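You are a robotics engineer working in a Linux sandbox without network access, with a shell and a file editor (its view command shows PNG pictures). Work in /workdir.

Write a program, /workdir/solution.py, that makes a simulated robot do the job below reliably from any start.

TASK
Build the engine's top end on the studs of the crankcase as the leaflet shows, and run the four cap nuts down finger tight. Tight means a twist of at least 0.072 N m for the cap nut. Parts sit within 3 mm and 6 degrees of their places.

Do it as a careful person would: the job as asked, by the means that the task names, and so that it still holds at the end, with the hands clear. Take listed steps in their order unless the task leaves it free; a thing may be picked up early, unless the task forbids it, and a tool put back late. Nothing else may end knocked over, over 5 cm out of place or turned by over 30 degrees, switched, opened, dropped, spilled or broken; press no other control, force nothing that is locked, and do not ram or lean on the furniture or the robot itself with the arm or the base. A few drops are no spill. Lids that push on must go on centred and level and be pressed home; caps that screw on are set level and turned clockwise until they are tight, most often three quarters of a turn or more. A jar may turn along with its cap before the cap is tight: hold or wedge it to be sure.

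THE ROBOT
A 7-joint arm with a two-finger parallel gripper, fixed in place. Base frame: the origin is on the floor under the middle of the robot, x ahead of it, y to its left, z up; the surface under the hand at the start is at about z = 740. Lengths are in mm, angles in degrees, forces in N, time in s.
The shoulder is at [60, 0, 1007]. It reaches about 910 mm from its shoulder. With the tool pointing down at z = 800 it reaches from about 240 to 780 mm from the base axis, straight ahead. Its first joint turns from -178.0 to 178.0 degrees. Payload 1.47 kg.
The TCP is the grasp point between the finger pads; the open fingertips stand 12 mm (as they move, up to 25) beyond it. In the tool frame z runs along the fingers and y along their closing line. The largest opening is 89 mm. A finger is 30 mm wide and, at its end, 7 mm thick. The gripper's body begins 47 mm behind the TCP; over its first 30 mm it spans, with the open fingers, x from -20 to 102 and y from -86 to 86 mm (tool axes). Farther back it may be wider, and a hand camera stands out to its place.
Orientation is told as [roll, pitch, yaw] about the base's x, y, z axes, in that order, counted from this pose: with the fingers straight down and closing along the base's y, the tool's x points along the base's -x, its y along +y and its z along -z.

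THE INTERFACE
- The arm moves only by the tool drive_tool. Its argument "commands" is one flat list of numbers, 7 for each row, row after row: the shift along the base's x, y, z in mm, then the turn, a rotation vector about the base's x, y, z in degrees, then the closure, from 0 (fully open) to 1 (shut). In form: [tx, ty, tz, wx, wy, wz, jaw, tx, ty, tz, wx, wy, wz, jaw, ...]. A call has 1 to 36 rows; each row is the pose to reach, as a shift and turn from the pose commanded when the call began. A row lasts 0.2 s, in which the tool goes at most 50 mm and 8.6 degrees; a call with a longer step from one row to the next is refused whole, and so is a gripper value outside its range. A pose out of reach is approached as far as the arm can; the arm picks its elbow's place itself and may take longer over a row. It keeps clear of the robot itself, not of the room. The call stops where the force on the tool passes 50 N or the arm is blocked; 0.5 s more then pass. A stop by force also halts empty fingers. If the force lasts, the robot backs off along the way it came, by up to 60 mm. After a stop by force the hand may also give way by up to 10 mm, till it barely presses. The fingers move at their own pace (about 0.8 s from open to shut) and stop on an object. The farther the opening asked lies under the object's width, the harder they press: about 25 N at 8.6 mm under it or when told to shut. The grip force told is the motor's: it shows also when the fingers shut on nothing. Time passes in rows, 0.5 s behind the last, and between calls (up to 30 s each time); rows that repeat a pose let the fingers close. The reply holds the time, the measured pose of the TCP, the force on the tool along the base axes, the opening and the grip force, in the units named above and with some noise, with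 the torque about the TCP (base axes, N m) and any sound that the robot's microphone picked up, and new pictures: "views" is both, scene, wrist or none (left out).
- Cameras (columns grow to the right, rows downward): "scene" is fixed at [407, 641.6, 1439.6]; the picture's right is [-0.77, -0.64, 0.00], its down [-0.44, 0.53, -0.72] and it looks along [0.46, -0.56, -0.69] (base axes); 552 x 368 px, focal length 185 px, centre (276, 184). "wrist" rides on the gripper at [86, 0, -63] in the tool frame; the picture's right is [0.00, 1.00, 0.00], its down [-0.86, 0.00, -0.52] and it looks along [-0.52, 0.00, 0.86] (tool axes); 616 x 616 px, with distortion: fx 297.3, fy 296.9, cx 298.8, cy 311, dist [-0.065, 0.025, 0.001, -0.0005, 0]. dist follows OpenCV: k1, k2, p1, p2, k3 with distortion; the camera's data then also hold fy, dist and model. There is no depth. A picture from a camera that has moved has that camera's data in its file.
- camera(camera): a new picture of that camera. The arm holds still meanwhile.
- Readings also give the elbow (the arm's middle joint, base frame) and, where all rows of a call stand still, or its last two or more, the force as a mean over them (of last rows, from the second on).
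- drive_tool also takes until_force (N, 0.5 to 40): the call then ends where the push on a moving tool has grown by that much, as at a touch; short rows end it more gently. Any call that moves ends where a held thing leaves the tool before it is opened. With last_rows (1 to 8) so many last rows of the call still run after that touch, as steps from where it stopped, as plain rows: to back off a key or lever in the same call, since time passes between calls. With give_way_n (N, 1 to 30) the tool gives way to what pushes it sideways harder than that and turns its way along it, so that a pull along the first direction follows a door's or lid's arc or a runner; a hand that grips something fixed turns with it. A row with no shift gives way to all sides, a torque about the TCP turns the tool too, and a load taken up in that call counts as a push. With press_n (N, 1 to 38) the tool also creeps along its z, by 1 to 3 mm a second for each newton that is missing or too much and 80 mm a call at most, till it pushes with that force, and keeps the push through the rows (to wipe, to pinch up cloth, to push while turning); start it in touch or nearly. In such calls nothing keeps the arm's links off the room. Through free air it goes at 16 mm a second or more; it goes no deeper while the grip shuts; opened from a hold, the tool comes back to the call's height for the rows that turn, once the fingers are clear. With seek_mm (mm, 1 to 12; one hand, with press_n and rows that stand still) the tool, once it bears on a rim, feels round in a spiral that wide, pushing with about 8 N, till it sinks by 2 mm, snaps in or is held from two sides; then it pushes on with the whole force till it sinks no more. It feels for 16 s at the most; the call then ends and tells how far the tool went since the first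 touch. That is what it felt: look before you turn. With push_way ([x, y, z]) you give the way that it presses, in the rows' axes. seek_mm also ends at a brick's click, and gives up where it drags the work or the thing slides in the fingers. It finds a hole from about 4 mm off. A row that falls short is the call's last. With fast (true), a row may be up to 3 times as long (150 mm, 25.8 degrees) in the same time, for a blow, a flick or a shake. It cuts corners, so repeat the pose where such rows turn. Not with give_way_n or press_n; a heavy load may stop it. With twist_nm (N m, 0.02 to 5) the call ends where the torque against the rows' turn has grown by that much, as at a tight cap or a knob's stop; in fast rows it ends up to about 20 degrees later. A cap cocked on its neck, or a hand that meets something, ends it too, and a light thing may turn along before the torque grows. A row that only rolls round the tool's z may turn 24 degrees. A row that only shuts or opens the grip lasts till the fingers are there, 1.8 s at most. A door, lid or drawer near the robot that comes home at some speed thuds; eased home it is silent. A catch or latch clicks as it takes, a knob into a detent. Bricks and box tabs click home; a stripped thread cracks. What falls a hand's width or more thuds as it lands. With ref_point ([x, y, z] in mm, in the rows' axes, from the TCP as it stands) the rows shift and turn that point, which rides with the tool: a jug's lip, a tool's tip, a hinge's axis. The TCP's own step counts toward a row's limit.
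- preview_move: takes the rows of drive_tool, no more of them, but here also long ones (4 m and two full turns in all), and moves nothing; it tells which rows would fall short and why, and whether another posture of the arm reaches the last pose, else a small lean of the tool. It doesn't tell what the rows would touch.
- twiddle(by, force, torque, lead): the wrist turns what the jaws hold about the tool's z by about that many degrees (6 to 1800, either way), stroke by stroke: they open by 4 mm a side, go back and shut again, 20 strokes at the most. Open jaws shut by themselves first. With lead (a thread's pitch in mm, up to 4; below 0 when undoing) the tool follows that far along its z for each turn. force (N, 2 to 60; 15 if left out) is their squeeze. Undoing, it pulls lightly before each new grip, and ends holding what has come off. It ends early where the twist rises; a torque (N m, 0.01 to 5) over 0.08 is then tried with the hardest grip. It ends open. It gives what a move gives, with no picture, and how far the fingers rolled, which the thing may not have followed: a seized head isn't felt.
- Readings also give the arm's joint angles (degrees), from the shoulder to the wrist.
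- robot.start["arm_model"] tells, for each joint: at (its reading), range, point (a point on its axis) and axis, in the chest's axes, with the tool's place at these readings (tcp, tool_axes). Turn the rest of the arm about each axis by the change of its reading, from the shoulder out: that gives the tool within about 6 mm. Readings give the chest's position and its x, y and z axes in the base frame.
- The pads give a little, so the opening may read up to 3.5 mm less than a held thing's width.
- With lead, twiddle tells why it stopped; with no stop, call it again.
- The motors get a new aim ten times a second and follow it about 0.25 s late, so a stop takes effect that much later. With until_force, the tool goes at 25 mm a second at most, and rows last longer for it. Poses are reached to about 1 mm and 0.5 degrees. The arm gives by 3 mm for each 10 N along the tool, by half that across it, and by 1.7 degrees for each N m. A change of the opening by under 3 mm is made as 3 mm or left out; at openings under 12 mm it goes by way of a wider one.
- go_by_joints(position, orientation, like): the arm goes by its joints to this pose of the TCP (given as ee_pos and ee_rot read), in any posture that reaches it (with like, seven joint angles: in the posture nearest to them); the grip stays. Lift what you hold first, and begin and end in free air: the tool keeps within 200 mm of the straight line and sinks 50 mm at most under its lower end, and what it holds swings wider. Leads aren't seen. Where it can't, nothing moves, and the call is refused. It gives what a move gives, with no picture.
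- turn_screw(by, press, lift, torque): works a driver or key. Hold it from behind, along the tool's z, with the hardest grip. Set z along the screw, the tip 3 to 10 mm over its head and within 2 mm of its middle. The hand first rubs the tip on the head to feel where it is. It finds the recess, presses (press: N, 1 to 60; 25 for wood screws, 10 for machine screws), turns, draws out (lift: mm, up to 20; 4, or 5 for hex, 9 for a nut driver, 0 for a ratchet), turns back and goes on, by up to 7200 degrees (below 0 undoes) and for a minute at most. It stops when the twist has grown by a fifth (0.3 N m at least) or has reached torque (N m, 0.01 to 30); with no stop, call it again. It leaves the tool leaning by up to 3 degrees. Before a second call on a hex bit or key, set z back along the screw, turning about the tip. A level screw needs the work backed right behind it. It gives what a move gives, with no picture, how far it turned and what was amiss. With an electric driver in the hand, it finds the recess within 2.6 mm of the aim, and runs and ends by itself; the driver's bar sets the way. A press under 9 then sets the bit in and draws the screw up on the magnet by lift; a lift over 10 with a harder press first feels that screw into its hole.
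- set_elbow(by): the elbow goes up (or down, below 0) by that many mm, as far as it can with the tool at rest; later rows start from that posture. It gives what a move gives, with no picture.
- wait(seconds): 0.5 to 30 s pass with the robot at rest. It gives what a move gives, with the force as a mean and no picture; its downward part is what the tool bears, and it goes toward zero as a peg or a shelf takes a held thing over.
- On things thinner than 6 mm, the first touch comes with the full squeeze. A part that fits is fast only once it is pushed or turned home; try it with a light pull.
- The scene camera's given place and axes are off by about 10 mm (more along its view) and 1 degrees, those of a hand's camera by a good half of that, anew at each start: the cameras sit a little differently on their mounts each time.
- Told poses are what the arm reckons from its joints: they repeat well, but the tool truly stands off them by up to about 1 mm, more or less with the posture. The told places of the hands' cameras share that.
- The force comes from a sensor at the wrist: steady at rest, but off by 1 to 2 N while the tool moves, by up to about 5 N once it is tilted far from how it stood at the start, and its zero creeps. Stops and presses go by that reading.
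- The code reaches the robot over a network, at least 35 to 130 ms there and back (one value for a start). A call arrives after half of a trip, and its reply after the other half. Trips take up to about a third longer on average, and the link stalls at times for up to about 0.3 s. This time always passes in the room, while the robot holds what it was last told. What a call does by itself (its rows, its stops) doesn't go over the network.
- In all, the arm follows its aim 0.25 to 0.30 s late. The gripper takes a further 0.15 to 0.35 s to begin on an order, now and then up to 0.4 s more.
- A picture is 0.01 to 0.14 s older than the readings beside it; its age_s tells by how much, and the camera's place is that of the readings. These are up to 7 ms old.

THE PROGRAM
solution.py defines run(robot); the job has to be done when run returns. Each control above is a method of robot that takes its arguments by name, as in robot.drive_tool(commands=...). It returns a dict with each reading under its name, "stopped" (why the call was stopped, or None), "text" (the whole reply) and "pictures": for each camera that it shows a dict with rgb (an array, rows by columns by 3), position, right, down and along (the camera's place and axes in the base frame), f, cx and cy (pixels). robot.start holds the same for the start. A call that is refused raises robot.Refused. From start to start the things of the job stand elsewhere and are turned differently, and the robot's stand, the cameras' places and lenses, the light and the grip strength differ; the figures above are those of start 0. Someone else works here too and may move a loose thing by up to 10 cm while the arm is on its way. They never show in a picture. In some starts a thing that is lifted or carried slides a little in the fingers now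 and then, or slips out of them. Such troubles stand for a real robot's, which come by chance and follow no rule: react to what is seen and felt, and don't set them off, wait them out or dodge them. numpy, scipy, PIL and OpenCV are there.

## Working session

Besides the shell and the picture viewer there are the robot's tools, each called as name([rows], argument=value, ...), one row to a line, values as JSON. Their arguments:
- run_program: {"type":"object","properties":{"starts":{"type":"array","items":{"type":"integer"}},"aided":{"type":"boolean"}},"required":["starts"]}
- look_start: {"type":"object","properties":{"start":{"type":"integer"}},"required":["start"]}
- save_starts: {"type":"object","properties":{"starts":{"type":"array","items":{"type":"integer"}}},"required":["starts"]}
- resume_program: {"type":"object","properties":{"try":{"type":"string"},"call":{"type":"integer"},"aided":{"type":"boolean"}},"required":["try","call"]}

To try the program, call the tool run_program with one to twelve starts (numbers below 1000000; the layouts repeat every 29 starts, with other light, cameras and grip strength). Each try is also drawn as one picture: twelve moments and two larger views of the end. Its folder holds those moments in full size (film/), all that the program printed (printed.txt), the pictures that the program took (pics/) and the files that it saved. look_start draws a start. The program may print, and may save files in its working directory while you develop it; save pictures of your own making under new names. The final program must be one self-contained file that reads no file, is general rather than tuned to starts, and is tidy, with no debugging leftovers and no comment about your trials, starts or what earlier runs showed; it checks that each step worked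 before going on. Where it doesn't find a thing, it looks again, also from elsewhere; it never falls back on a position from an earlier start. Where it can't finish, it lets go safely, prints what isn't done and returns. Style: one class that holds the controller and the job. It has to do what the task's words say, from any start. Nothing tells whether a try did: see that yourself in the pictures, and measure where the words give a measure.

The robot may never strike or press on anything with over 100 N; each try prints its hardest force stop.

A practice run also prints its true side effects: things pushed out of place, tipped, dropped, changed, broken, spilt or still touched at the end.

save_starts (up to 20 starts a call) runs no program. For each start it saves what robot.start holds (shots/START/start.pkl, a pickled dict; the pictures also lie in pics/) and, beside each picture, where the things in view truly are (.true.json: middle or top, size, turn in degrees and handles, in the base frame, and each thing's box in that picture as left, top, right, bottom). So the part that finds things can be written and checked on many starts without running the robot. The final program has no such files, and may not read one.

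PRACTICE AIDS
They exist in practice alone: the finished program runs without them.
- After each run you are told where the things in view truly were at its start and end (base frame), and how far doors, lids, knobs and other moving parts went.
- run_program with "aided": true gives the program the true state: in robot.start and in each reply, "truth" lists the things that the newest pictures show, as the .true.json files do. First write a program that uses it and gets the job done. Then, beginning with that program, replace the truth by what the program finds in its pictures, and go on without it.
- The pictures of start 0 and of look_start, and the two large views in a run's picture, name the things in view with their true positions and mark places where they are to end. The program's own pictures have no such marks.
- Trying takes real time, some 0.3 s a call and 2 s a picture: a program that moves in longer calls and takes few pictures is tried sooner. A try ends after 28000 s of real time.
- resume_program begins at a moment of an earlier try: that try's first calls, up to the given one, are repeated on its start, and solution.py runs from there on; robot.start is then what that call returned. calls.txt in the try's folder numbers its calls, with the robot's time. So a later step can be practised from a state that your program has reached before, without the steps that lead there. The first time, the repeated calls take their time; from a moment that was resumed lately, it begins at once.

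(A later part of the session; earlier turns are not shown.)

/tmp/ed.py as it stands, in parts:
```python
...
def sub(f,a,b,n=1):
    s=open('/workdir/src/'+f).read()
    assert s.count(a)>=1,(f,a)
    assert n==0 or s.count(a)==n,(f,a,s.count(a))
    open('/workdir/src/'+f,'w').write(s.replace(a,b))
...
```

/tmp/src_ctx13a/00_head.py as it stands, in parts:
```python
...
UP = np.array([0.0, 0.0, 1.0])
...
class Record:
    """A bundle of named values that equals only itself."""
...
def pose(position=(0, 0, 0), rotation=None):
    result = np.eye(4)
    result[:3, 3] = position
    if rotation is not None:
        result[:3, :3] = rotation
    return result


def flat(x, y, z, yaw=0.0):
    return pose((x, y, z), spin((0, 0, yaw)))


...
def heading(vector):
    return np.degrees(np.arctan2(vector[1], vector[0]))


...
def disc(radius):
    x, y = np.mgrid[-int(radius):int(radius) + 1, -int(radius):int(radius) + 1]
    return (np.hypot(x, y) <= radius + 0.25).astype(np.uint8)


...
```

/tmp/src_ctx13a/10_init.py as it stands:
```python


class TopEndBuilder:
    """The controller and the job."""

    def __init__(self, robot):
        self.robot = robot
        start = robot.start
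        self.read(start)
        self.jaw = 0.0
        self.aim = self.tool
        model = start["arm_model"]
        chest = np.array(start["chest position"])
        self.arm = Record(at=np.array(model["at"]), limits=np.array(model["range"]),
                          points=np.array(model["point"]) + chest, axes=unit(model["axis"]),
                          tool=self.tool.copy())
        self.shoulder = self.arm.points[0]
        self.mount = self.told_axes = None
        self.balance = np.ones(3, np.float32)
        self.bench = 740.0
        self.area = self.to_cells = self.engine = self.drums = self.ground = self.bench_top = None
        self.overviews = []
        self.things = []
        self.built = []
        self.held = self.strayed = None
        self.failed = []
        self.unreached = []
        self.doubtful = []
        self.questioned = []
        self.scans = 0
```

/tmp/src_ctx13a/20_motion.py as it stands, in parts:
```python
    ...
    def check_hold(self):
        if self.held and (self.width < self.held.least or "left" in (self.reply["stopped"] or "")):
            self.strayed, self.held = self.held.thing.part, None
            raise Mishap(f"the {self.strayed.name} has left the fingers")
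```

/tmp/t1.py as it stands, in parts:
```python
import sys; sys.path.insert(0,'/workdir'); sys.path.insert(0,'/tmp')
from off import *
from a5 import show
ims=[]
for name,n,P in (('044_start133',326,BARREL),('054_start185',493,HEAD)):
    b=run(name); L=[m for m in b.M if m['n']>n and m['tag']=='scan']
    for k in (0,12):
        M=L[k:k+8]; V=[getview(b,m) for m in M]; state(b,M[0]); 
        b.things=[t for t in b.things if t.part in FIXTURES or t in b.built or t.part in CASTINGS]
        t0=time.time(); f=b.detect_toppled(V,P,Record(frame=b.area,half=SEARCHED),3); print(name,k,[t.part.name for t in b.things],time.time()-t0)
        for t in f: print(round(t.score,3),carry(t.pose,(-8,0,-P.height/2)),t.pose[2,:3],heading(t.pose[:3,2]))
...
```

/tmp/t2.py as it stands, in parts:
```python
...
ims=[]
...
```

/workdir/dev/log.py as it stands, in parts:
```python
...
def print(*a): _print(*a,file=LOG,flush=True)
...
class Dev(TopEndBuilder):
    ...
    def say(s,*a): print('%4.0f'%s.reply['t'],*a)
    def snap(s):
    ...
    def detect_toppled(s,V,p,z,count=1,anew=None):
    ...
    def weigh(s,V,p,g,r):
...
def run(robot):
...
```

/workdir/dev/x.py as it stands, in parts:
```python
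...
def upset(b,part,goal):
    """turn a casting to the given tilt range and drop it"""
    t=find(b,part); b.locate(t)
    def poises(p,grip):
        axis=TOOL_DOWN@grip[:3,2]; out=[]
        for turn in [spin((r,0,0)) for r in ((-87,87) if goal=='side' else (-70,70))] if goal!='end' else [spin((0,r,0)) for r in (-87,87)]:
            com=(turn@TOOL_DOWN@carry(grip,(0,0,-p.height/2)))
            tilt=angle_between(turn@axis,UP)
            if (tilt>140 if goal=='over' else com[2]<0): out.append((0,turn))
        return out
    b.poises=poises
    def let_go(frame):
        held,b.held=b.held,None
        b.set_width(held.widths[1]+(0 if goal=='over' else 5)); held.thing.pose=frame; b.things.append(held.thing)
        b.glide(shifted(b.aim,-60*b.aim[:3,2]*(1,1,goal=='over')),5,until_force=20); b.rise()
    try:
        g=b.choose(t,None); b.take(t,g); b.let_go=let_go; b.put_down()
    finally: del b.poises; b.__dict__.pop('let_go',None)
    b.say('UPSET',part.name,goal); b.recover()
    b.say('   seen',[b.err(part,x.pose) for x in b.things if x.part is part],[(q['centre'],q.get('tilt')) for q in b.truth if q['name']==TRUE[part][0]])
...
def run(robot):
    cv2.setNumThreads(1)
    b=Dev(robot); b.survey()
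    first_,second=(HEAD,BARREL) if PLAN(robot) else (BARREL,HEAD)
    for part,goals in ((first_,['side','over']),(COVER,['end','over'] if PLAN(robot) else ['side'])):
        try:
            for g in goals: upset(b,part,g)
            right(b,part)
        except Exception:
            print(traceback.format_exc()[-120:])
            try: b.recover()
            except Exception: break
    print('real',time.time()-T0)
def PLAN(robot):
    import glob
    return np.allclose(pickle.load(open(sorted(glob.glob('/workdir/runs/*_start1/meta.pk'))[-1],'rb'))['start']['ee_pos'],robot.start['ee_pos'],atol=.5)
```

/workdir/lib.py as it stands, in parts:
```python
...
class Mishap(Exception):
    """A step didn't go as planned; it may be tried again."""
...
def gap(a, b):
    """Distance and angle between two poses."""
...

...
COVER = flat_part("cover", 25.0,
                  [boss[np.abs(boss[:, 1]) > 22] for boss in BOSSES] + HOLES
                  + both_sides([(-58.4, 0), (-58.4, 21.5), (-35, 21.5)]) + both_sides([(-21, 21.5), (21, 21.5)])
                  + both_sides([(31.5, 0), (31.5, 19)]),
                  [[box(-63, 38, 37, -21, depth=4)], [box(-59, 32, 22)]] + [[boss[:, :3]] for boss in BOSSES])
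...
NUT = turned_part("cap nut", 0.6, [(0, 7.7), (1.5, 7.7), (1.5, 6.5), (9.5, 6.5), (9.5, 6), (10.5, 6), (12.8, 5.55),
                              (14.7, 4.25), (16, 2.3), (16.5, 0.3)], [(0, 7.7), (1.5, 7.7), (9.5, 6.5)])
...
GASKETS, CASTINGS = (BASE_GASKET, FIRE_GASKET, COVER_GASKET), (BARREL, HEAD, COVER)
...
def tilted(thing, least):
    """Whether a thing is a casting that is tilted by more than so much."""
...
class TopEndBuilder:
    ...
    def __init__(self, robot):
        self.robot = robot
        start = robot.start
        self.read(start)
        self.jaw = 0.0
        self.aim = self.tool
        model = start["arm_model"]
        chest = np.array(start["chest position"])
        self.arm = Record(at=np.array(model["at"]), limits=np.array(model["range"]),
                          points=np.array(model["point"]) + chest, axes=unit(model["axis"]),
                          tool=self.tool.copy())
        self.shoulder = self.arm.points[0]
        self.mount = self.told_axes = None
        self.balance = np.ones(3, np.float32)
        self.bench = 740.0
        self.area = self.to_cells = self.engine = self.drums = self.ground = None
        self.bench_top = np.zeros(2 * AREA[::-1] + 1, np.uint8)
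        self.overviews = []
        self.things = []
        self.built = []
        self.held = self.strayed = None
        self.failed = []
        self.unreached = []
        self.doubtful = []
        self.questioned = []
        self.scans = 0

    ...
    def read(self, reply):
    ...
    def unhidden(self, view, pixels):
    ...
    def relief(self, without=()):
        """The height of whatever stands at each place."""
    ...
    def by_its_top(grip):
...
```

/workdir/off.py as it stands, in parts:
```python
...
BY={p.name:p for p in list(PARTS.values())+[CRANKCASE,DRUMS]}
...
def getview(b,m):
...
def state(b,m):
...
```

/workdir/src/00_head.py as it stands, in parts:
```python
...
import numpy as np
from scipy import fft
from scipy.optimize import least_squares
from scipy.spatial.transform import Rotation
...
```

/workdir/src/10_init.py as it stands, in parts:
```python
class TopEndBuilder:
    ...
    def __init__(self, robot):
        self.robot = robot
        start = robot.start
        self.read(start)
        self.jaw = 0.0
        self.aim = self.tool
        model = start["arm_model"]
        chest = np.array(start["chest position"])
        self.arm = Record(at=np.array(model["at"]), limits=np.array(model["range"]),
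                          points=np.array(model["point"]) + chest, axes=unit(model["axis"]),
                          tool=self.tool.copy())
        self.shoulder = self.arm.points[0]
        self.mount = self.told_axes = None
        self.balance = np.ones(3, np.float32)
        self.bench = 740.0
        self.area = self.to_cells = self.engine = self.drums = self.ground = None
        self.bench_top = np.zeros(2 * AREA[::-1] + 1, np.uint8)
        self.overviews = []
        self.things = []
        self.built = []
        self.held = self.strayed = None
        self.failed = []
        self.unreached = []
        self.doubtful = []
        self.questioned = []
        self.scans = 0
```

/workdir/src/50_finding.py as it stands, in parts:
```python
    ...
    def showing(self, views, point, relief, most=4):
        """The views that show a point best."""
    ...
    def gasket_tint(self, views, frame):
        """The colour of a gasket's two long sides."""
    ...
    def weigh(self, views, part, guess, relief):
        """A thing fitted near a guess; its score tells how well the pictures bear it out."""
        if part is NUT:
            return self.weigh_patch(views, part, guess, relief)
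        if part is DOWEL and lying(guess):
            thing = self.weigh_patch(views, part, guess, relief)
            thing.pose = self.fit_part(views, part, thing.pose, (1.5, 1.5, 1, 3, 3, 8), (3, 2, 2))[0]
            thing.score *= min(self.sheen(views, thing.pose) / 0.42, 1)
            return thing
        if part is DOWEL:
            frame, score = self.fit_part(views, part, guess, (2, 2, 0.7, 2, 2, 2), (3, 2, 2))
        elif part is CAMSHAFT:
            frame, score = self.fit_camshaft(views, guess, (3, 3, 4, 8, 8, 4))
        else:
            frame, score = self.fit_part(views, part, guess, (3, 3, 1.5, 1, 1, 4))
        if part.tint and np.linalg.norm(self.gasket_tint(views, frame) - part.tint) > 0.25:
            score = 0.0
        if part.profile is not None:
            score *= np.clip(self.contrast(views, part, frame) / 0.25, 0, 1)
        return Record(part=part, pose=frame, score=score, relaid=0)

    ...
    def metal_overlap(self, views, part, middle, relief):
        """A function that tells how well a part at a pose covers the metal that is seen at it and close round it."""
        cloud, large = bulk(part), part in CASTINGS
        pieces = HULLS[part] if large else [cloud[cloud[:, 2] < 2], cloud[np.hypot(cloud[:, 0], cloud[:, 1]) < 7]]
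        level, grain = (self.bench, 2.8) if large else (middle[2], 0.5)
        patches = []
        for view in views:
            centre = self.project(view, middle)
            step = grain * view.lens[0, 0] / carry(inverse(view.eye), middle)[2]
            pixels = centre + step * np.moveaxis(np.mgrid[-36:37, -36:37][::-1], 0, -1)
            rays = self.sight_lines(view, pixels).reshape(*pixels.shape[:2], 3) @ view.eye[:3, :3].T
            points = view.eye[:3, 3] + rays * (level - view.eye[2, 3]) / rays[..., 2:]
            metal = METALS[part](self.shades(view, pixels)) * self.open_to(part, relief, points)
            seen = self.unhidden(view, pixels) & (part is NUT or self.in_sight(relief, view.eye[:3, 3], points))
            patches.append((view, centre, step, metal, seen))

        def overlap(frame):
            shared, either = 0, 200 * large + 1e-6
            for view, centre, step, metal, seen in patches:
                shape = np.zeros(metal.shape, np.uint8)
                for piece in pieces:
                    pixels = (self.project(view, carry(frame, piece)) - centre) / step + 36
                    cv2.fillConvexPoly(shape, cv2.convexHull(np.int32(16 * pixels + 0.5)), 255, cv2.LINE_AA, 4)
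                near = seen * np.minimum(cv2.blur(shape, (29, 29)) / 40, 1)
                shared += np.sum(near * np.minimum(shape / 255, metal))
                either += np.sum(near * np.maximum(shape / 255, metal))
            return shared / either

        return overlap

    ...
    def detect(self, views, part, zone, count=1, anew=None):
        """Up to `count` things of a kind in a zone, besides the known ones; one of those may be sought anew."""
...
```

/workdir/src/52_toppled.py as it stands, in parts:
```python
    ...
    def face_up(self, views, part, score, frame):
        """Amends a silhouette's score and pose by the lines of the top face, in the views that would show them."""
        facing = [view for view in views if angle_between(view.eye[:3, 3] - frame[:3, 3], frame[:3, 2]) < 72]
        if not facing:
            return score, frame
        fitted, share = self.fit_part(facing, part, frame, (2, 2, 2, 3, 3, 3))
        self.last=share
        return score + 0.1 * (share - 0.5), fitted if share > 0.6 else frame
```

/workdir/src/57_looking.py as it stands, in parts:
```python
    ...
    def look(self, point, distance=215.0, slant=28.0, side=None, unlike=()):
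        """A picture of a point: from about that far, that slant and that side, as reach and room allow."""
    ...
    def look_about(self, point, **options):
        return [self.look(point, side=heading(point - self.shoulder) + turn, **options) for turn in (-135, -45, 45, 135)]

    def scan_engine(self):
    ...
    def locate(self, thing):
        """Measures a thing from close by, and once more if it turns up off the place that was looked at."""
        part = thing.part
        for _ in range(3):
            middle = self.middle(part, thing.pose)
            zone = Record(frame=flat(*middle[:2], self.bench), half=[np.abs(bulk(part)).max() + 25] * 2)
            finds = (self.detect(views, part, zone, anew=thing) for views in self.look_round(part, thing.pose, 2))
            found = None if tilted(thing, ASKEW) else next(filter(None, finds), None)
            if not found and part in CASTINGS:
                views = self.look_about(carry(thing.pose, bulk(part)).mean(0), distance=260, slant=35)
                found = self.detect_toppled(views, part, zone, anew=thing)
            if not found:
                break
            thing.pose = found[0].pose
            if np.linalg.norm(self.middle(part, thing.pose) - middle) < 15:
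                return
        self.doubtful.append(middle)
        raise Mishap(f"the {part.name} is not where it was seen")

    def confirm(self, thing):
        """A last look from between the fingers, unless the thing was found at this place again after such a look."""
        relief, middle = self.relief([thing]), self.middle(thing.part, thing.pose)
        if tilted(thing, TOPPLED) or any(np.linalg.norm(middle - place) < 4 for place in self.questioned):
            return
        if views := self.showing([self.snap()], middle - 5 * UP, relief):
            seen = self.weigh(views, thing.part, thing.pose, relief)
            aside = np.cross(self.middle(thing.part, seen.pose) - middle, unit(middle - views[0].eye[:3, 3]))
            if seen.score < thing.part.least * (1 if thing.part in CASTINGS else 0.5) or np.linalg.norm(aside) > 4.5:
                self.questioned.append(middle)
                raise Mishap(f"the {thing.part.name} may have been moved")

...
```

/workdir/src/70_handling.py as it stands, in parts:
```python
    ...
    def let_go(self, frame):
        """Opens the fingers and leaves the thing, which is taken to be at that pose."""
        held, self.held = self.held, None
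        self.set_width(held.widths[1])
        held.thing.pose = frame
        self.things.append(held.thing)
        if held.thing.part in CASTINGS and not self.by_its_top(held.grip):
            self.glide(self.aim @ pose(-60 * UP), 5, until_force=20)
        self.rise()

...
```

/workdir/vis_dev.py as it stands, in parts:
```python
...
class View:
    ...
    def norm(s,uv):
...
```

View /workdir/v/a.png

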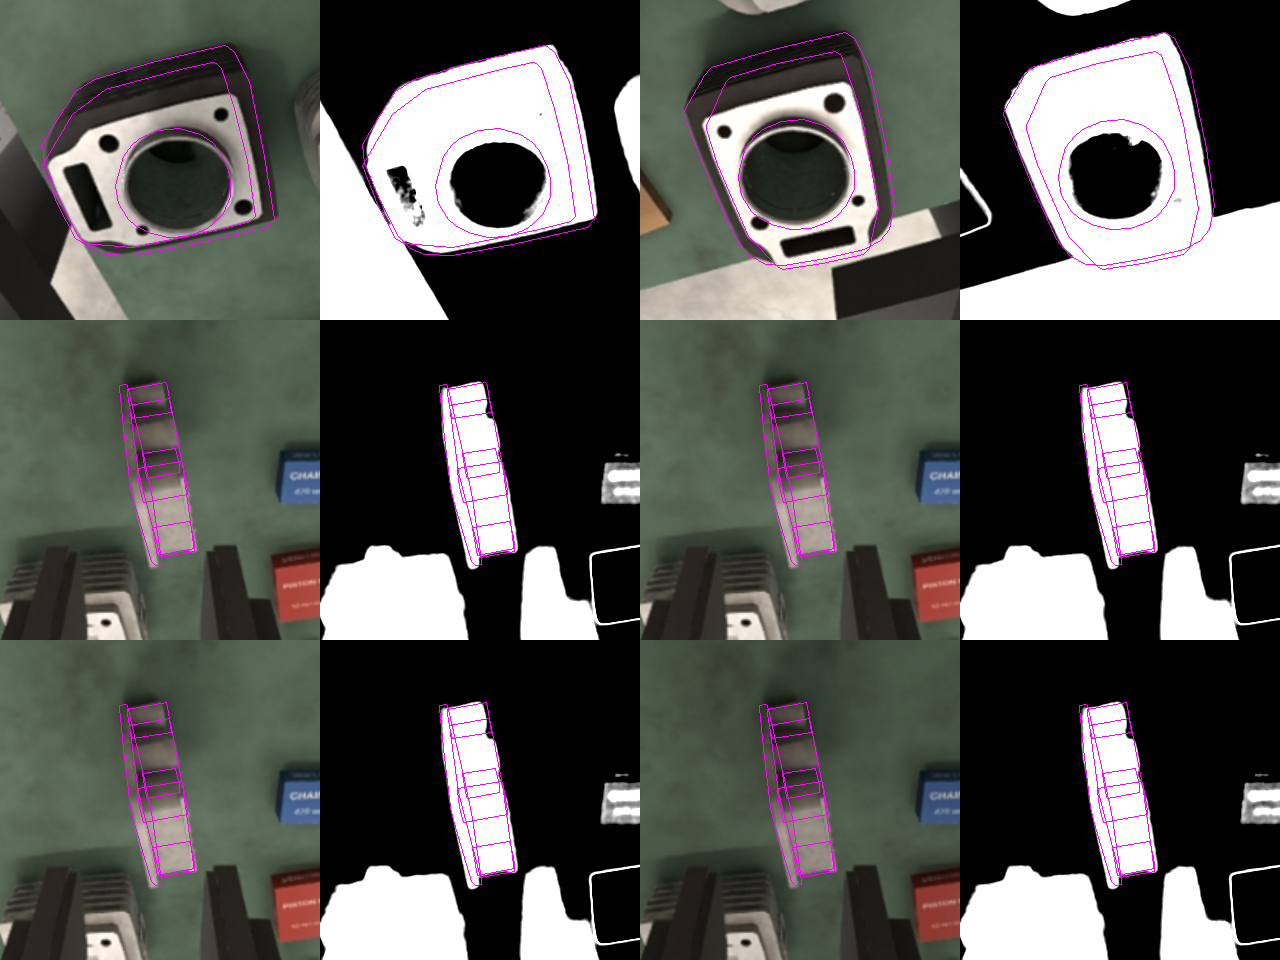

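```bash
cd /workdir; python - <<'E'
import sys; sys.path.insert(0,'/tmp')
from ed import *
sub('57_looking.py','''        return [self.look(point, side=heading(point - self.shoulder) + turn, **options) for turn in (-135, -45, 45, 135)]
''','''        views = []
        for turn in (-135, -45, 45, 135):
            views.append(self.look(point, side=heading(point - self.shoulder) + turn, unlike=views, **options))
        return views
''')
sub('57_looking.py','''            if not found and part in CASTINGS:
''','''            if part in CASTINGS and not (found and found[0].score > 0.75):
''')
sub('57_looking.py','found = self.detect_toppled(views, part, zone, anew=thing)\n','found = self.detect_toppled(views, part, zone, anew=thing) or found\n')
sub('57_looking.py','''        if views := self.showing([self.snap()], middle - 5 * UP, relief):
''','''        views = [self.snap()]
        if thing.part in CASTINGS or self.showing(views, middle - 5 * UP, relief):
''')
sub('52_toppled.py','0.1 * (share - 0.5)','0.1 * (share - 0.7)')
sub('52_toppled.py','        self.last=share\n','')
sub('50_finding.py','''            seen = self.unhidden(view, pixels) & (part is NUT''','''            if large:
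                metal = cv2.morphologyEx(np.float32(metal), cv2.MORPH_OPEN, disc(1))
                metal = np.maximum(metal, ndimage.binary_erosion(ndimage.binary_fill_holes(metal > 0.5)))
            seen = self.unhidden(view, pixels) & (part is NUT''')
sub('00_head.py','from scipy import fft\n','from scipy import fft, ndimage\n')
sub('50_finding.py','''        if part.tint and np.linalg.norm(self.gasket_tint(views, frame) - part.tint) > 0.25:
            score = 0.0
''','''        if part.tint and np.linalg.norm(self.gasket_tint(views, frame) - part.tint) > 0.25:
            score = 0.0
        if part in CASTINGS and frame[2, 3] < self.bench + part.height - 6:
            score = 0.0
''')
E
./mk.sh log.py; python /tmp/t2.py; python /tmp/t1.py | grep -v "^    "; cat > /tmp/t3.py <<'E'
import sys; sys.path.insert(0,'/workdir')
from off import *
out=[]
for d in sorted(glob.glob('/workdir/runs/054_*')+glob.glob('/workdir/runs/050_*')):
    b=run(d.split('/')[-1]); r=[]
    for P in CASTINGS:
        L=[m for m in b.M if m['tag']=='locate' and m['info'][0]==P.name][:2]
        C=[m for m in b.M if m['tag']=='confirm' and m['info'][0]==P.name][:1]
        if len(L)<2: continue
        state(b,L[0]); t=[t for t in b.things if t.part is P][0]
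        f=b.detect([getview(b,m) for m in L],P,Record(frame=flat(*t.pose[:2,3],740),half=[88,88]),anew=t)
        c=b.weigh([getview(b,C[0])],P,C[0]['info'][1],b.relief([t])).score if C else -1
        r.append('%.2f/%.2f'%(f[0].score if f else 0,c))
    print(d[-8:],*r)
E
python /tmp/t3.py
```

```text
[(46, 'barrel'), (49, 'barrel'), (106, 'barrel'), (108, 'barrel'), (111, 'barrel'), (114, 'barrel'), (177, 'barrel'), (179, 'barrel'), (182, 'cover'), (184, 'cover'), (238, 'cover'), (240, 'cover'), (242, 'cover'), (244, 'cover'), (247, 'cover'), (249, 'cover'), (251, 'cover'), (253, 'cover'), (288, 'cover'), (290, 'cover'), (293, 'cover'), (295, 'cover'), (299, 'cover'), (301, 'cover'), (303, 'cover'), (305, 'cover'), (308, 'cover'), (310, 'cover'), (312, 'cover'), (314, 'cover'), (344, 'cover'), (348, 'cover')]
edge []
    0.83 [332.7  187.92 780.09] [-0.02  0.04 -1.  ] -114
    0.83 [333.16 186.21 778.  ] [ 0.  0. -1.] -96
    0.813 [334.76 188.06 778.86] [-0.   -0.02 -1.  ] -93
    0.778 [333.78 188.73 778.  ] [0. 0. 1.] 0
    0.771 [336.13 187.75 789.62] [-0.02  0.98  0.2 ] 86
    0.76 [334.79 188.73 778.  ] [0. 0. 1.] 0
    0.793 [607.17  75.44 784.08] [ 0.4   0.92 -0.06] -88
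    0.785 [607.22  75.57 786.17] [ 0.42 -0.91  0.06] 92
    0.783 [618.35  75.57 789.05] [-0.99  0.1   0.08] 96
    0.768 [606.97  75.64 779.16] [ 0.11 -0.99  0.03] 92
    0.746 [603.1   75.39 778.29] [ 0.1  -0.99 -0.05] -87
    0.745 [602.61  75.67 777.42] [0.02 1.   0.05] 93
044_start133 0 ['crankcase', "the crankcase's round ends", 'block', 'rack', 'head', 'cover', 'dowel', 'dowel', 'base gasket'] 4.729786396026611
0.848 [470.71 133.63 794.3 ] [0.03 1.   0.02] 47.82670387182517
0.846 [470.4  133.5  793.77] [0.03 1.   0.02] 47.68778585195417
0.842 [469.8  132.97 792.41] [0.03 1.   0.02] 47.805185294885
044_start133 12 ['crankcase', "the crankcase's round ends", 'dowel', 'dowel', 'base gasket', 'block', 'rack', 'head', 'cover'] 5.706833362579346
0.787 [472.26 134.13 796.3 ] [0.   1.   0.02] 48.45687985417093
0.784 [472.13 133.51 795.65] [-0.    1.    0.02] 48.672561357895624
0.784 [472.07 133.18 795.32] [-0.    1.    0.02] 48.83023369384014
054_start185 0 ['crankcase', "the crankcase's round ends", 'dowel', 'dowel', 'base gasket', 'barrel', 'block', 'rack', 'cover', 'dowel', 'dowel', 'fire ring gasket'] 1.3959572315216064
0.897 [ 239.29 -450.62  786.49] [ 0. -1. -0.] 71.69045343342874
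0.896 [ 239.27 -450.7   786.27] [ 0. -1. -0.] 71.69690450508278
0.896 [ 239.28 -450.68  786.34] [ 0. -1. -0.] 71.69273481698347
054_start185 12 ['crankcase', "the crankcase's round ends", 'dowel', 'dowel', 'base gasket', 'barrel', 'dowel', 'dowel', 'fire ring gasket', 'block', 'rack', 'cover'] 1.3845961093902588
0.862 [ 239.44 -450.08  788.98] [ 0.05 -1.   -0.04] 72.77059468896138
0.861 [ 239.34 -449.27  788.59] [ 0.05 -1.   -0.02] 73.0747598046292
0.861 [ 239.61 -450.8   787.22] [0.01 1.   0.01] -108.60941831102076
start156 0.58/0.76 0.70/0.84
start158 0.93/0.97 0.95/0.94 0.85/0.83
_start20 0.68/0.80 0.84/0.93 0.83/0.83
_start21 0.99/0.22 0.99/0.94
_start22 1.00/1.00 0.98/0.96 0.86/0.88
_start23 1.00/1.00 0.99/0.94 0.93/0.15
_start24 0.86/0.96 0.92/0.94 0.94/0.89
_start25 1.00/0.99 1.00/0.92 0.89/0.84
_start26 1.00/1.00 0.95/0.94 0.93/0.95
_start27 0.82/0.96 0.92/0.93 0.92/0.78
_start28 1.00/1.00 0.95/0.87 0.90/0.93
start166 0.87/0.98 0.96/0.93 0.86/0.84
start167 0.82/0.94 0.88/0.90 0.84/0.85
start171 0.86/0.89 0.77/0.97 0.85/0.95
start172 0.99/0.98 0.96/0.86 0.95/0.76
start175 0.98/0.99 0.94/0.96 0.95/0.88
start177 0.99/0.99 0.97/0.88 0.92/0.90
start183 0.58/0.82 0.78/0.85 0.91/0.81
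start185 0.70/0.82 0.88/0.88
start189 0.93/0.99 0.96/0.94 0.86/0.85
start192 0.93/0.97 0.88/0.97 0.91/0.90
start193 0.85/0.91 0.91/0.93 0.92/0.87
```

```bash
cd /workdir; python - <<'E'
import sys; sys.path.insert(0,'/tmp')
from ed import *
sub('57_looking.py','''            if part in CASTINGS and not (found and found[0].score > 0.75):
''','''            if part in CASTINGS and (not found or part in self.fallen and found[0].score < 0.8):
''')
sub('10_init.py','        self.failed = []\n','        self.fallen = set()\n        self.failed = []\n')
sub('20_motion.py','''            raise Mishap(f"the {self.strayed.name} has left''','''            self.fallen.add(self.strayed)
            raise Mishap(f"the {self.strayed.name} has left''')
sub('70_handling.py','''not self.by_its_top(held.grip):
''','''not self.by_its_top(held.grip):
            self.fallen.add(held.thing.part)
''')
E
./mk.sh log.py; cat > /tmp/t4.py <<'E'
import sys; sys.path.insert(0,'/workdir'); sys.path.insert(0,'/tmp')
from off import *
for name in sys.argv[1:]:
  b=run(name); L=[m for m in b.M if m['tag']=='locate']; i=0
  while i<len(L):
    m=L[i]; P=BY[m['info'][0]]; state(b,m); t=[t for t in b.things if t.part is P][0]
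    if not tilted(t,12): i+=1; continue
    M=L[i:i+4]; i+=4; V=[getview(b,m) for m in M]
    f=b.detect_toppled(V,P,Record(frame=flat(*t.pose[:2,3],740),half=[88,88]),anew=t)
    seen=[]
    for s,F in b.fits:
        if all(gap(F,G)[1]>30 for _,G in seen): seen.append((s,F))
    print(name,m['n'],P.name,*['| %.3f %s'%(s,np.round(F[2,:3]).astype(int)) for s,F in seen[:4]])
E
python /tmp/t4.py 057_start0 057_start7 058_start1 058_start5
```

```text
057_start0 112 head | 0.890 [0 1 0] | 0.883 [ 0 -1  0] | 0.871 [0 1 0]
057_start0 121 head | 0.887 [0 1 0] | 0.882 [ 0 -1  0] | 0.870 [0 1 0]
057_start0 131 head | 0.888 [0 1 0] | 0.881 [ 0 -1  0] | 0.869 [ 0 -1  0] | 0.869 [0 1 0]
057_start0 165 head | 0.924 [0 0 1] | 0.881 [ 0  0 -1] | 0.849 [ 0  0 -1] | 0.834 [0 0 1]
057_start0 245 barrel | 0.904 [0 1 0] | 0.858 [ 0 -1  0] | 0.845 [ 0 -1  0] | 0.818 [0 1 0]
057_start0 358 head | 0.911 [-1  0  0] | 0.893 [-1  0  0] | 0.829 [1 0 0] | 0.815 [1 0 0]
057_start0 369 head | 0.911 [-1  0  0] | 0.893 [-1  0  0] | 0.832 [1 0 0] | 0.821 [1 0 0]
057_start0 409 head | 0.927 [0 0 1] | 0.892 [ 0  0 -1] | 0.855 [ 0  0 -1] | 0.848 [0 0 1]
057_start7 109 barrel | 0.897 [0 1 0] | 0.846 [ 0 -1  0] | 0.830 [ 0 -1  0] | 0.812 [0 1 0]
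057_start7 119 barrel | 0.897 [0 1 0] | 0.845 [ 0 -1  0] | 0.834 [ 0 -1  0] | 0.809 [0 1 0]
057_start7 155 barrel | 0.938 [0 0 1] | 0.876 [ 0 -1  0] | 0.866 [0 1 0] | 0.865 [0 1 0]
057_start7 277 barrel | 0.871 [-1  0  0] | 0.822 [-1  0  0] | 0.787 [1 0 0] | 0.776 [1 0 0]
057_start7 287 barrel | 0.871 [-1  0  0] | 0.820 [-1  0  0] | 0.788 [1 0 0] | 0.777 [1 0 0]
057_start7 327 barrel | 0.930 [0 0 1] | 0.846 [0 0 1] | 0.841 [0 1 0] | 0.837 [ 0 -1  0]
058_start1 153 cover | 0.777 [ 0 -1  0] | 0.764 [0 1 0] | 0.757 [0 1 0] | 0.750 [ 0 -1  0]
058_start5 106 barrel | 0.876 [0 1 0] | 0.823 [ 0 -1  0] | 0.811 [ 0 -1  0] | 0.793 [0 1 0]
058_start5 238 cover | 0.793 [0 1 0] | 0.789 [-1  0  0] | 0.785 [ 0 -1  0] | 0.785 [-1  0  0]
058_start5 247 cover | 0.793 [-1  0  0] | 0.786 [0 1 0] | 0.784 [-1  0  0] | 0.776 [ 1 -1  0]
058_start5 288 cover | 0.889 [0 0 1] | 0.830 [ 0  0 -1] | 0.785 [ 0  0 -1] | 0.741 [0 0 1]
058_start5 299 cover | 0.891 [0 0 1] | 0.848 [ 0  0 -1] | 0.805 [ 0  0 -1] | 0.770 [0 0 1]
058_start5 308 cover | 0.889 [0 0 1] | 0.848 [ 0  0 -1] | 0.805 [ 0  0 -1] | 0.770 [0 0 1]
```

```bash
cd /workdir; python - <<'E'
import sys; sys.path.insert(0,'/tmp')
from ed import *
sub('57_looking.py','distance=260, slant=35','distance=260, slant=42')
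s=open('/workdir/dev/x.py').read()
s=s.replace("*_start1/meta.pk","*_start5/meta.pk").replace("sorted(glob.glob('/workdir/runs/*_start5/meta.pk'))[-1]","'/workdir/runs/058_start5/meta.pk'")
s=s.replace("(COVER,['end','over'] if PLAN(robot) else ['side']))","(COVER,[] if PLAN(robot) else ['side','over']))")
s=s.replace("b.say('UPSET',part.name,goal);","b.say('UPSET',part.name,goal); b.fallen.add(part);")
open('/workdir/dev/x.py','w').write(s)
E
./mk.sh log.py x.py
```

```text
(no output)
```

run_program(starts=[5,4], aided=true)

```text
start 5: the program ran to its end; ended at 449 s after 191 calls; force stops 0; side effects: none; picture: runs/059_start5/film.png
truly, at the start (base frame, mm): new cylinder barrel middle [328.0, 78.0, 778.0], turned 14.0 degrees; new cylinder head middle [471.0, 151.0, 766.0], turned 1.0 degrees; finned cam cover middle [602.0, 165.0, 752.0], turned 97.0 degrees; base gasket middle [329.0, 654.0, 753.0], turned -93.0 degrees; fire ring gasket middle [441.0, 648.0, 753.0], turned -93.0 degrees; cover gasket middle [553.0, 641.0, 753.0], turned -93.0 degrees; hollow dowel middle [620.0, 399.0, 748.0], turned 46.0 degrees; hollow dowel middle [258.0, 448.0, 748.0], turned -104.0 degrees; hollow dowel middle [580.0, 310.0, 748.0], turned 6.0 degrees; new camshaft middle [322.0, 621.0, 760.0], turned -103.0 degrees; cap nut middle [417.0, 692.0, 762.0], turned 151.0 degrees; cap nut middle [338.0, 444.0, 760.0], turned -49.0 degrees; cap nut middle [629.0, 505.0, 748.0], turned -34.0 degrees; cap nut middle [453.0, 549.0, 747.0], turned -6.0 degrees; spark plug box middle [365.0, -25.0, 750.0], turned -6.0 degrees
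truly, at the end (base frame, mm): new cylinder barrel middle [328.0, 78.0, 778.0], turned 14.0 degrees; new cylinder head middle [479.0, 198.0, 766.0], turned -18.0 degrees; finned cam cover middle [602.0, 165.0, 752.0], turned 97.0 degrees; base gasket middle [329.0, 654.0, 753.0], turned -93.0 degrees; fire ring gasket middle [441.0, 648.0, 753.0], turned -93.0 degrees; cover gasket middle [553.0, 641.0, 753.0], turned -93.0 degrees; hollow dowel middle [580.0, 310.0, 748.0], turned 6.0 degrees; new camshaft middle [322.0, 621.0, 760.0], turned -103.0 degrees; cap nut middle [417.0, 692.0, 762.0], turned 151.0 degrees; top end leaflet middle [804.0, 232.0, 873.0], turned -88.0 degrees; chain link box middle [575.0, -25.0, 748.0], turned -96.0 degrees; piston ring box middle [480.0, -25.0, 748.0], turned -86.0 degrees; spark plug box middle [365.0, -25.0, 750.0], turned -6.0 degrees; dowel block middle [336.0, 394.0, 749.0], turned -86.0 degrees; brown mailer left inner wall middle [403.0, -128.0, 741.0], turned to 0.0 degrees (shut 90.0, open 0.0); brown mailer left wall top middle [403.0, -162.0, 741.0], turned to 0.0 degrees (shut 90.0, open 0.0)
truly, parts that move: brown mailer left wall top turns from 90 (shut) to 0 (open) degrees: 0 at the start, 0 to 0 on the way, 0 at the end; brown mailer left inner wall turns from 90 (shut) to 0 (open) degrees: 0 at the start, 0 to 0 on the way, 0 at the end; brown mailer left outer wall turns from 90 (shut) to 0 (open) degrees: -0 at the start, -0 to -0 on the way, -0 at the end; brown mailer left back ear turns from 90 (shut) to 0 (open) degrees: 0 at the start, 0 to 0 on the way, 0 at the end; brown mailer left front ear turns from 90 (shut) to 0 (open) degrees: -0 at the start, -0 to -0 on the way, -0 at the end

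start 4: the program ran to its end; ended at 186 s after 85 calls; force stops 0; side effects: top nut2 on the floor; picture: runs/059_start4/film.png
truly, at the start (base frame, mm): new cylinder barrel middle [376.0, -223.0, 778.0], turned -88.0 degrees; new cylinder head middle [523.0, -256.0, 766.0], turned -176.0 degrees; finned cam cover middle [667.0, -215.0, 752.0], turned -110.0 degrees; base gasket middle [375.0, 316.0, 753.0], turned -100.0 degrees; fire ring gasket middle [494.0, 307.0, 753.0], turned -94.0 degrees; cover gasket middle [605.0, 300.0, 753.0], turned -94.0 degrees; hollow dowel middle [582.0, 201.0, 748.0], turned 82.0 degrees; hollow dowel middle [588.0, -74.0, 748.0], turned -102.0 degrees; hollow dowel middle [439.0, 180.0, 748.0], turned -167.0 degrees; hollow dowel middle [686.0, 50.0, 748.0], turned -70.0 degrees; new camshaft middle [441.0, 248.0, 755.0], turned -51.0 degrees; cap nut middle [609.0, 288.0, 746.0], turned -178.0 degrees; cap nut middle [391.0, 394.0, 746.0], turned 123.0 degrees; cap nut middle [315.0, -31.0, 748.0], turned 33.0 degrees; cap nut middle [437.0, 145.0, 746.0], turned -44.0 degrees; gasket rest middle [493.0, 307.0, 746.0], turned -94.0 degrees
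truly, at the end (base frame, mm): new cylinder barrel middle [499.0, -121.0, 786.0], turned -90.0 degrees; new cylinder head middle [523.0, -256.0, 766.0], turned -176.0 degrees; finned cam cover middle [667.0, -215.0, 752.0], turned -110.0 degrees; base gasket middle [375.0, 316.0, 753.0], turned -100.0 degrees; fire ring gasket middle [494.0, 307.0, 753.0], turned -94.0 degrees; cover gasket middle [605.0, 300.0, 753.0], turned -94.0 degrees; new camshaft middle [441.0, 248.0, 755.0], turned -51.0 degrees; cap nut middle [391.0, 394.0, 746.0], turned 123.0 degrees; dowel block middle [342.0, -2.0, 749.0], turned -98.0 degrees; spark plug box middle [415.0, -375.0, 750.0], turned -6.0 degrees; piston ring box middle [530.0, -375.0, 748.0], turned -86.0 degrees; chain link box middle [625.0, -375.0, 748.0], turned -96.0 degrees; brown mailer left inner wall middle [453.0, -478.0, 741.0], turned to 0.0 degrees (shut 90.0, open 0.0); brown mailer left wall top middle [453.0, -512.0, 741.0], turned to 0.0 degrees (shut 90.0, open 0.0); brown mailer left outer wall middle [453.0, -547.0, 741.0], turned to -0.0 degrees (shut 90.0, open 0.0)
truly, parts that move: brown mailer left inner wall turns from 90 (shut) to 0 (open) degrees: 0 at the start, 0 to 0 on the way, 0 at the end; brown mailer left wall top turns from 90 (shut) to 0 (open) degrees: 0 at the start, 0 to 0 on the way, 0 at the end; brown mailer left outer wall turns from 90 (shut) to 0 (open) degrees: -0 at the start, -0 to -0 on the way, -0 at the end
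```

```bash
cd /workdir; for s in 5 4; do echo == $s; grep -v "confirm\|stock" runs/059_start$s/log.txt | cut -c1-170; done; grep "^[0-9]" runs/059_start4/moves.txt | tail -14 | cut -c1-190
```

```text
== 5
  90 cal 3250
  90 engine [479.6 400.4 840. ] -89.99
 129   locate head [248, 3, 52] r445 moved 0.3 true-est [-0.2  0.4  0. ] tilt 0/0 yaw 0.2
 129   take head lean 0 roll 0 open 38 cost 7.0 PARK 
 149   held w26.8
 176   parked head [184, -31, 48] r441
 176 UPSET head side
 222   TOPPLED head 0.876 [ 0.  1. -0.] true-est [ 1.   0.7 -1.3] tilt 90/90 yaw 0.4
 222    seen ['true-est [ 1.   0.7 -1.3] tilt 90/90 yaw 0.4'] [([469.0, 203.0, 786.0], 90)]
 268   TOPPLED head 0.899 [ 0.  1. -0.] true-est [ 0.1  0.9 -0.5] tilt 90/90 yaw 0.3
 268   locate head [183, -32, 46] r441 moved 1.2 true-est [ 0.1  0.9 -0.5] tilt 90/90 yaw 0.3
 268   take head lean 15 roll -0 open 72 cost 8.5 PARK TUCKED
 296   held w52.0
      #133 drive z796.6 F[-0.8, 0.2, -6.1] w52.0 stopped in row 6: the force on the tool changed by as much as was asked; the commanded pose now lies on the row's line, a
 321   parked head [202, 1, 15] r462
 321 UPSET head over
 386    seen ['true-est [ 0.4 -0.1 -0.1] tilt 180/0 yaw 0.1'] [([479.0, 198.0, 766.0], 180)]
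 438   TOPPLED head 0.890 [-0. -0.  1.] true-est [ 0.2 -0.1 -0.2] tilt 180/0 yaw 0.3
 438   locate head [203, 11, 52] r469 moved 0.2 true-est [ 0.2 -0.1 -0.2] tilt 180/0 yaw 0.3
 438 UPRIGHT head
 449   locate cover [221, 124, 25] r569 moved 0.1 true-est [ 0.3  0.4 -0. ] tilt 0/0 yaw 0.3
 449 UPRIGHT cover
real 411.5018618106842
== 4
  91 cal 4714
  91 engine [531.1  50.2 840. ] -90.11
 130   locate barrel [283, -151, 77] r393 moved 1.0 true-est [-1.2 -0.7 -0.5] tilt 0/1 yaw -0.1
 130   take barrel lean -1 roll 1 open 37 cost 7.0 PARK 
 151   held w25.7
 177   parked barrel [180, -66, 49] r422
 177 UPSET barrel side
t: {self.reply['stopped'] or 'it fell short'}")
<run_path>.Mishap: the arm did not get where it was sent: it fell short

real 174.02675914764404
72 drive_tool 2 {} t 172.0 [456.7, -128.5, 822.5] [-87.0, 0.0, 90.0] F [-0.46, -0.54, 0.3] w 40.3 0.0 q [-34.1, 21.9, -5.7, 163.7, 140.6, 92.5, -91.9]
73 drive_tool 12 {'until_force': 20} t 175.0 [398.2, -128.8, 823.2] [-86.9, 0.0, 89.9] F [1.7, -0.2, 4.4] w 39.3 0.1 q [-38.8, 21.3, -14.0, 170.0, 127.6, 97.4, -95.4]
74 drive_tool 4 {} t 176.4 [396.7, -128.8, 847.1] [-87.0, 0.0, 89.9] F [-0.5, -0.6, 0.2] w 40.3 0.1 q [-38.2, 12.0, -14.9, 172.8, 127.1, 92.1, -91.7]
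75 drive_tool 3 {} t 177.4 [396.6, -128.4, 888.6] [-86.9, 0.0, 90.0] F [-0.4, -0.6, 0.3] w 40.3 0.0 q [-37.3, -5.9, -15.0, 176.8, 127.1, 80.3, -83.9]
76 drive_tool 4 {} t 178.2 [396.7, -128.7, 888.5] [-87.0, 0.1, 89.9] F [-0.5, -0.5, 0.4] w 40.3 0.0 q [-37.3, -5.8, -15.0, 176.8, 127.1, 80.4, -83.9]
77 drive_tool 6 {} t 179.1 [396.7, -128.7, 888.5] [-87.0, 0.1, 89.9] F [-0.6, -0.5, 0.4] w 40.3 0.0 q [-37.3, -5.7, -15.0, 176.8, 127.1, 80.4, -83.9]
78 drive_tool 6 {} t 179.9 [396.7, -128.7, 888.5] [-87.0, 0.1, 89.9] F [-0.5, -0.4, 0.4] w 40.3 0.0 q [-37.3, -5.8, -15.0, 176.8, 127.1, 80.4, -83.9]
79 drive_tool 12 {} t 180.7 [396.7, -128.7, 888.5] [-87.0, 0.1, 89.9] F [-0.6, -0.4, 0.3] w 40.3 0.0 q [-37.3, -5.8, -15.0, 176.8, 127.1, 80.4, -83.9]
80 drive_tool 6 {} t 181.5 [396.7, -128.7, 888.5] [-87.0, 0.1, 89.9] F [-0.6, -0.4, 0.4] w 40.3 0.1 q [-37.3, -5.8, -15.0, 176.8, 127.1, 80.4, -83.9]
81 drive_tool 4 {} t 182.3 [396.7, -128.7, 888.5] [-87.0, 0.1, 89.9] F [-0.6, -0.4, 0.3] w 40.3 0.1 q [-37.3, -5.8, -15.0, 176.8, 127.1, 80.4, -83.9]
82 drive_tool 6 {} t 183.2 [396.7, -128.7, 888.5] [-87.0, 0.1, 89.9] F [-0.5, -0.4, 0.4] w 40.3 0.1 q [-37.3, -5.8, -15.0, 176.8, 127.1, 80.4, -83.9]
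83 drive_tool 6 {} t 184.0 [396.7, -128.7, 888.5] [-87.0, 0.1, 89.9] F [-0.5, -0.4, 0.3] w 40.3 0.2 q [-37.3, -5.8, -15.0, 176.8, 127.1, 80.4, -83.9]
84 drive_tool 12 {} t 184.8 [396.7, -128.7, 888.5] [-87.0, 0.1, 89.9] F [-0.5, -0.4, 0.4] w 40.3 0.0 q [-37.3, -5.8, -15.0, 176.8, 127.1, 80.4, -83.9]
85 drive_tool 6 {} t 185.7 [396.7, -128.7, 888.5] [-87.0, 0.1, 89.9] F [-0.5, -0.4, 0.3] w 40.3 0.1 q [-37.3, -5.8, -15.0, 176.8, 127.1, 80.4, -83.9]
```

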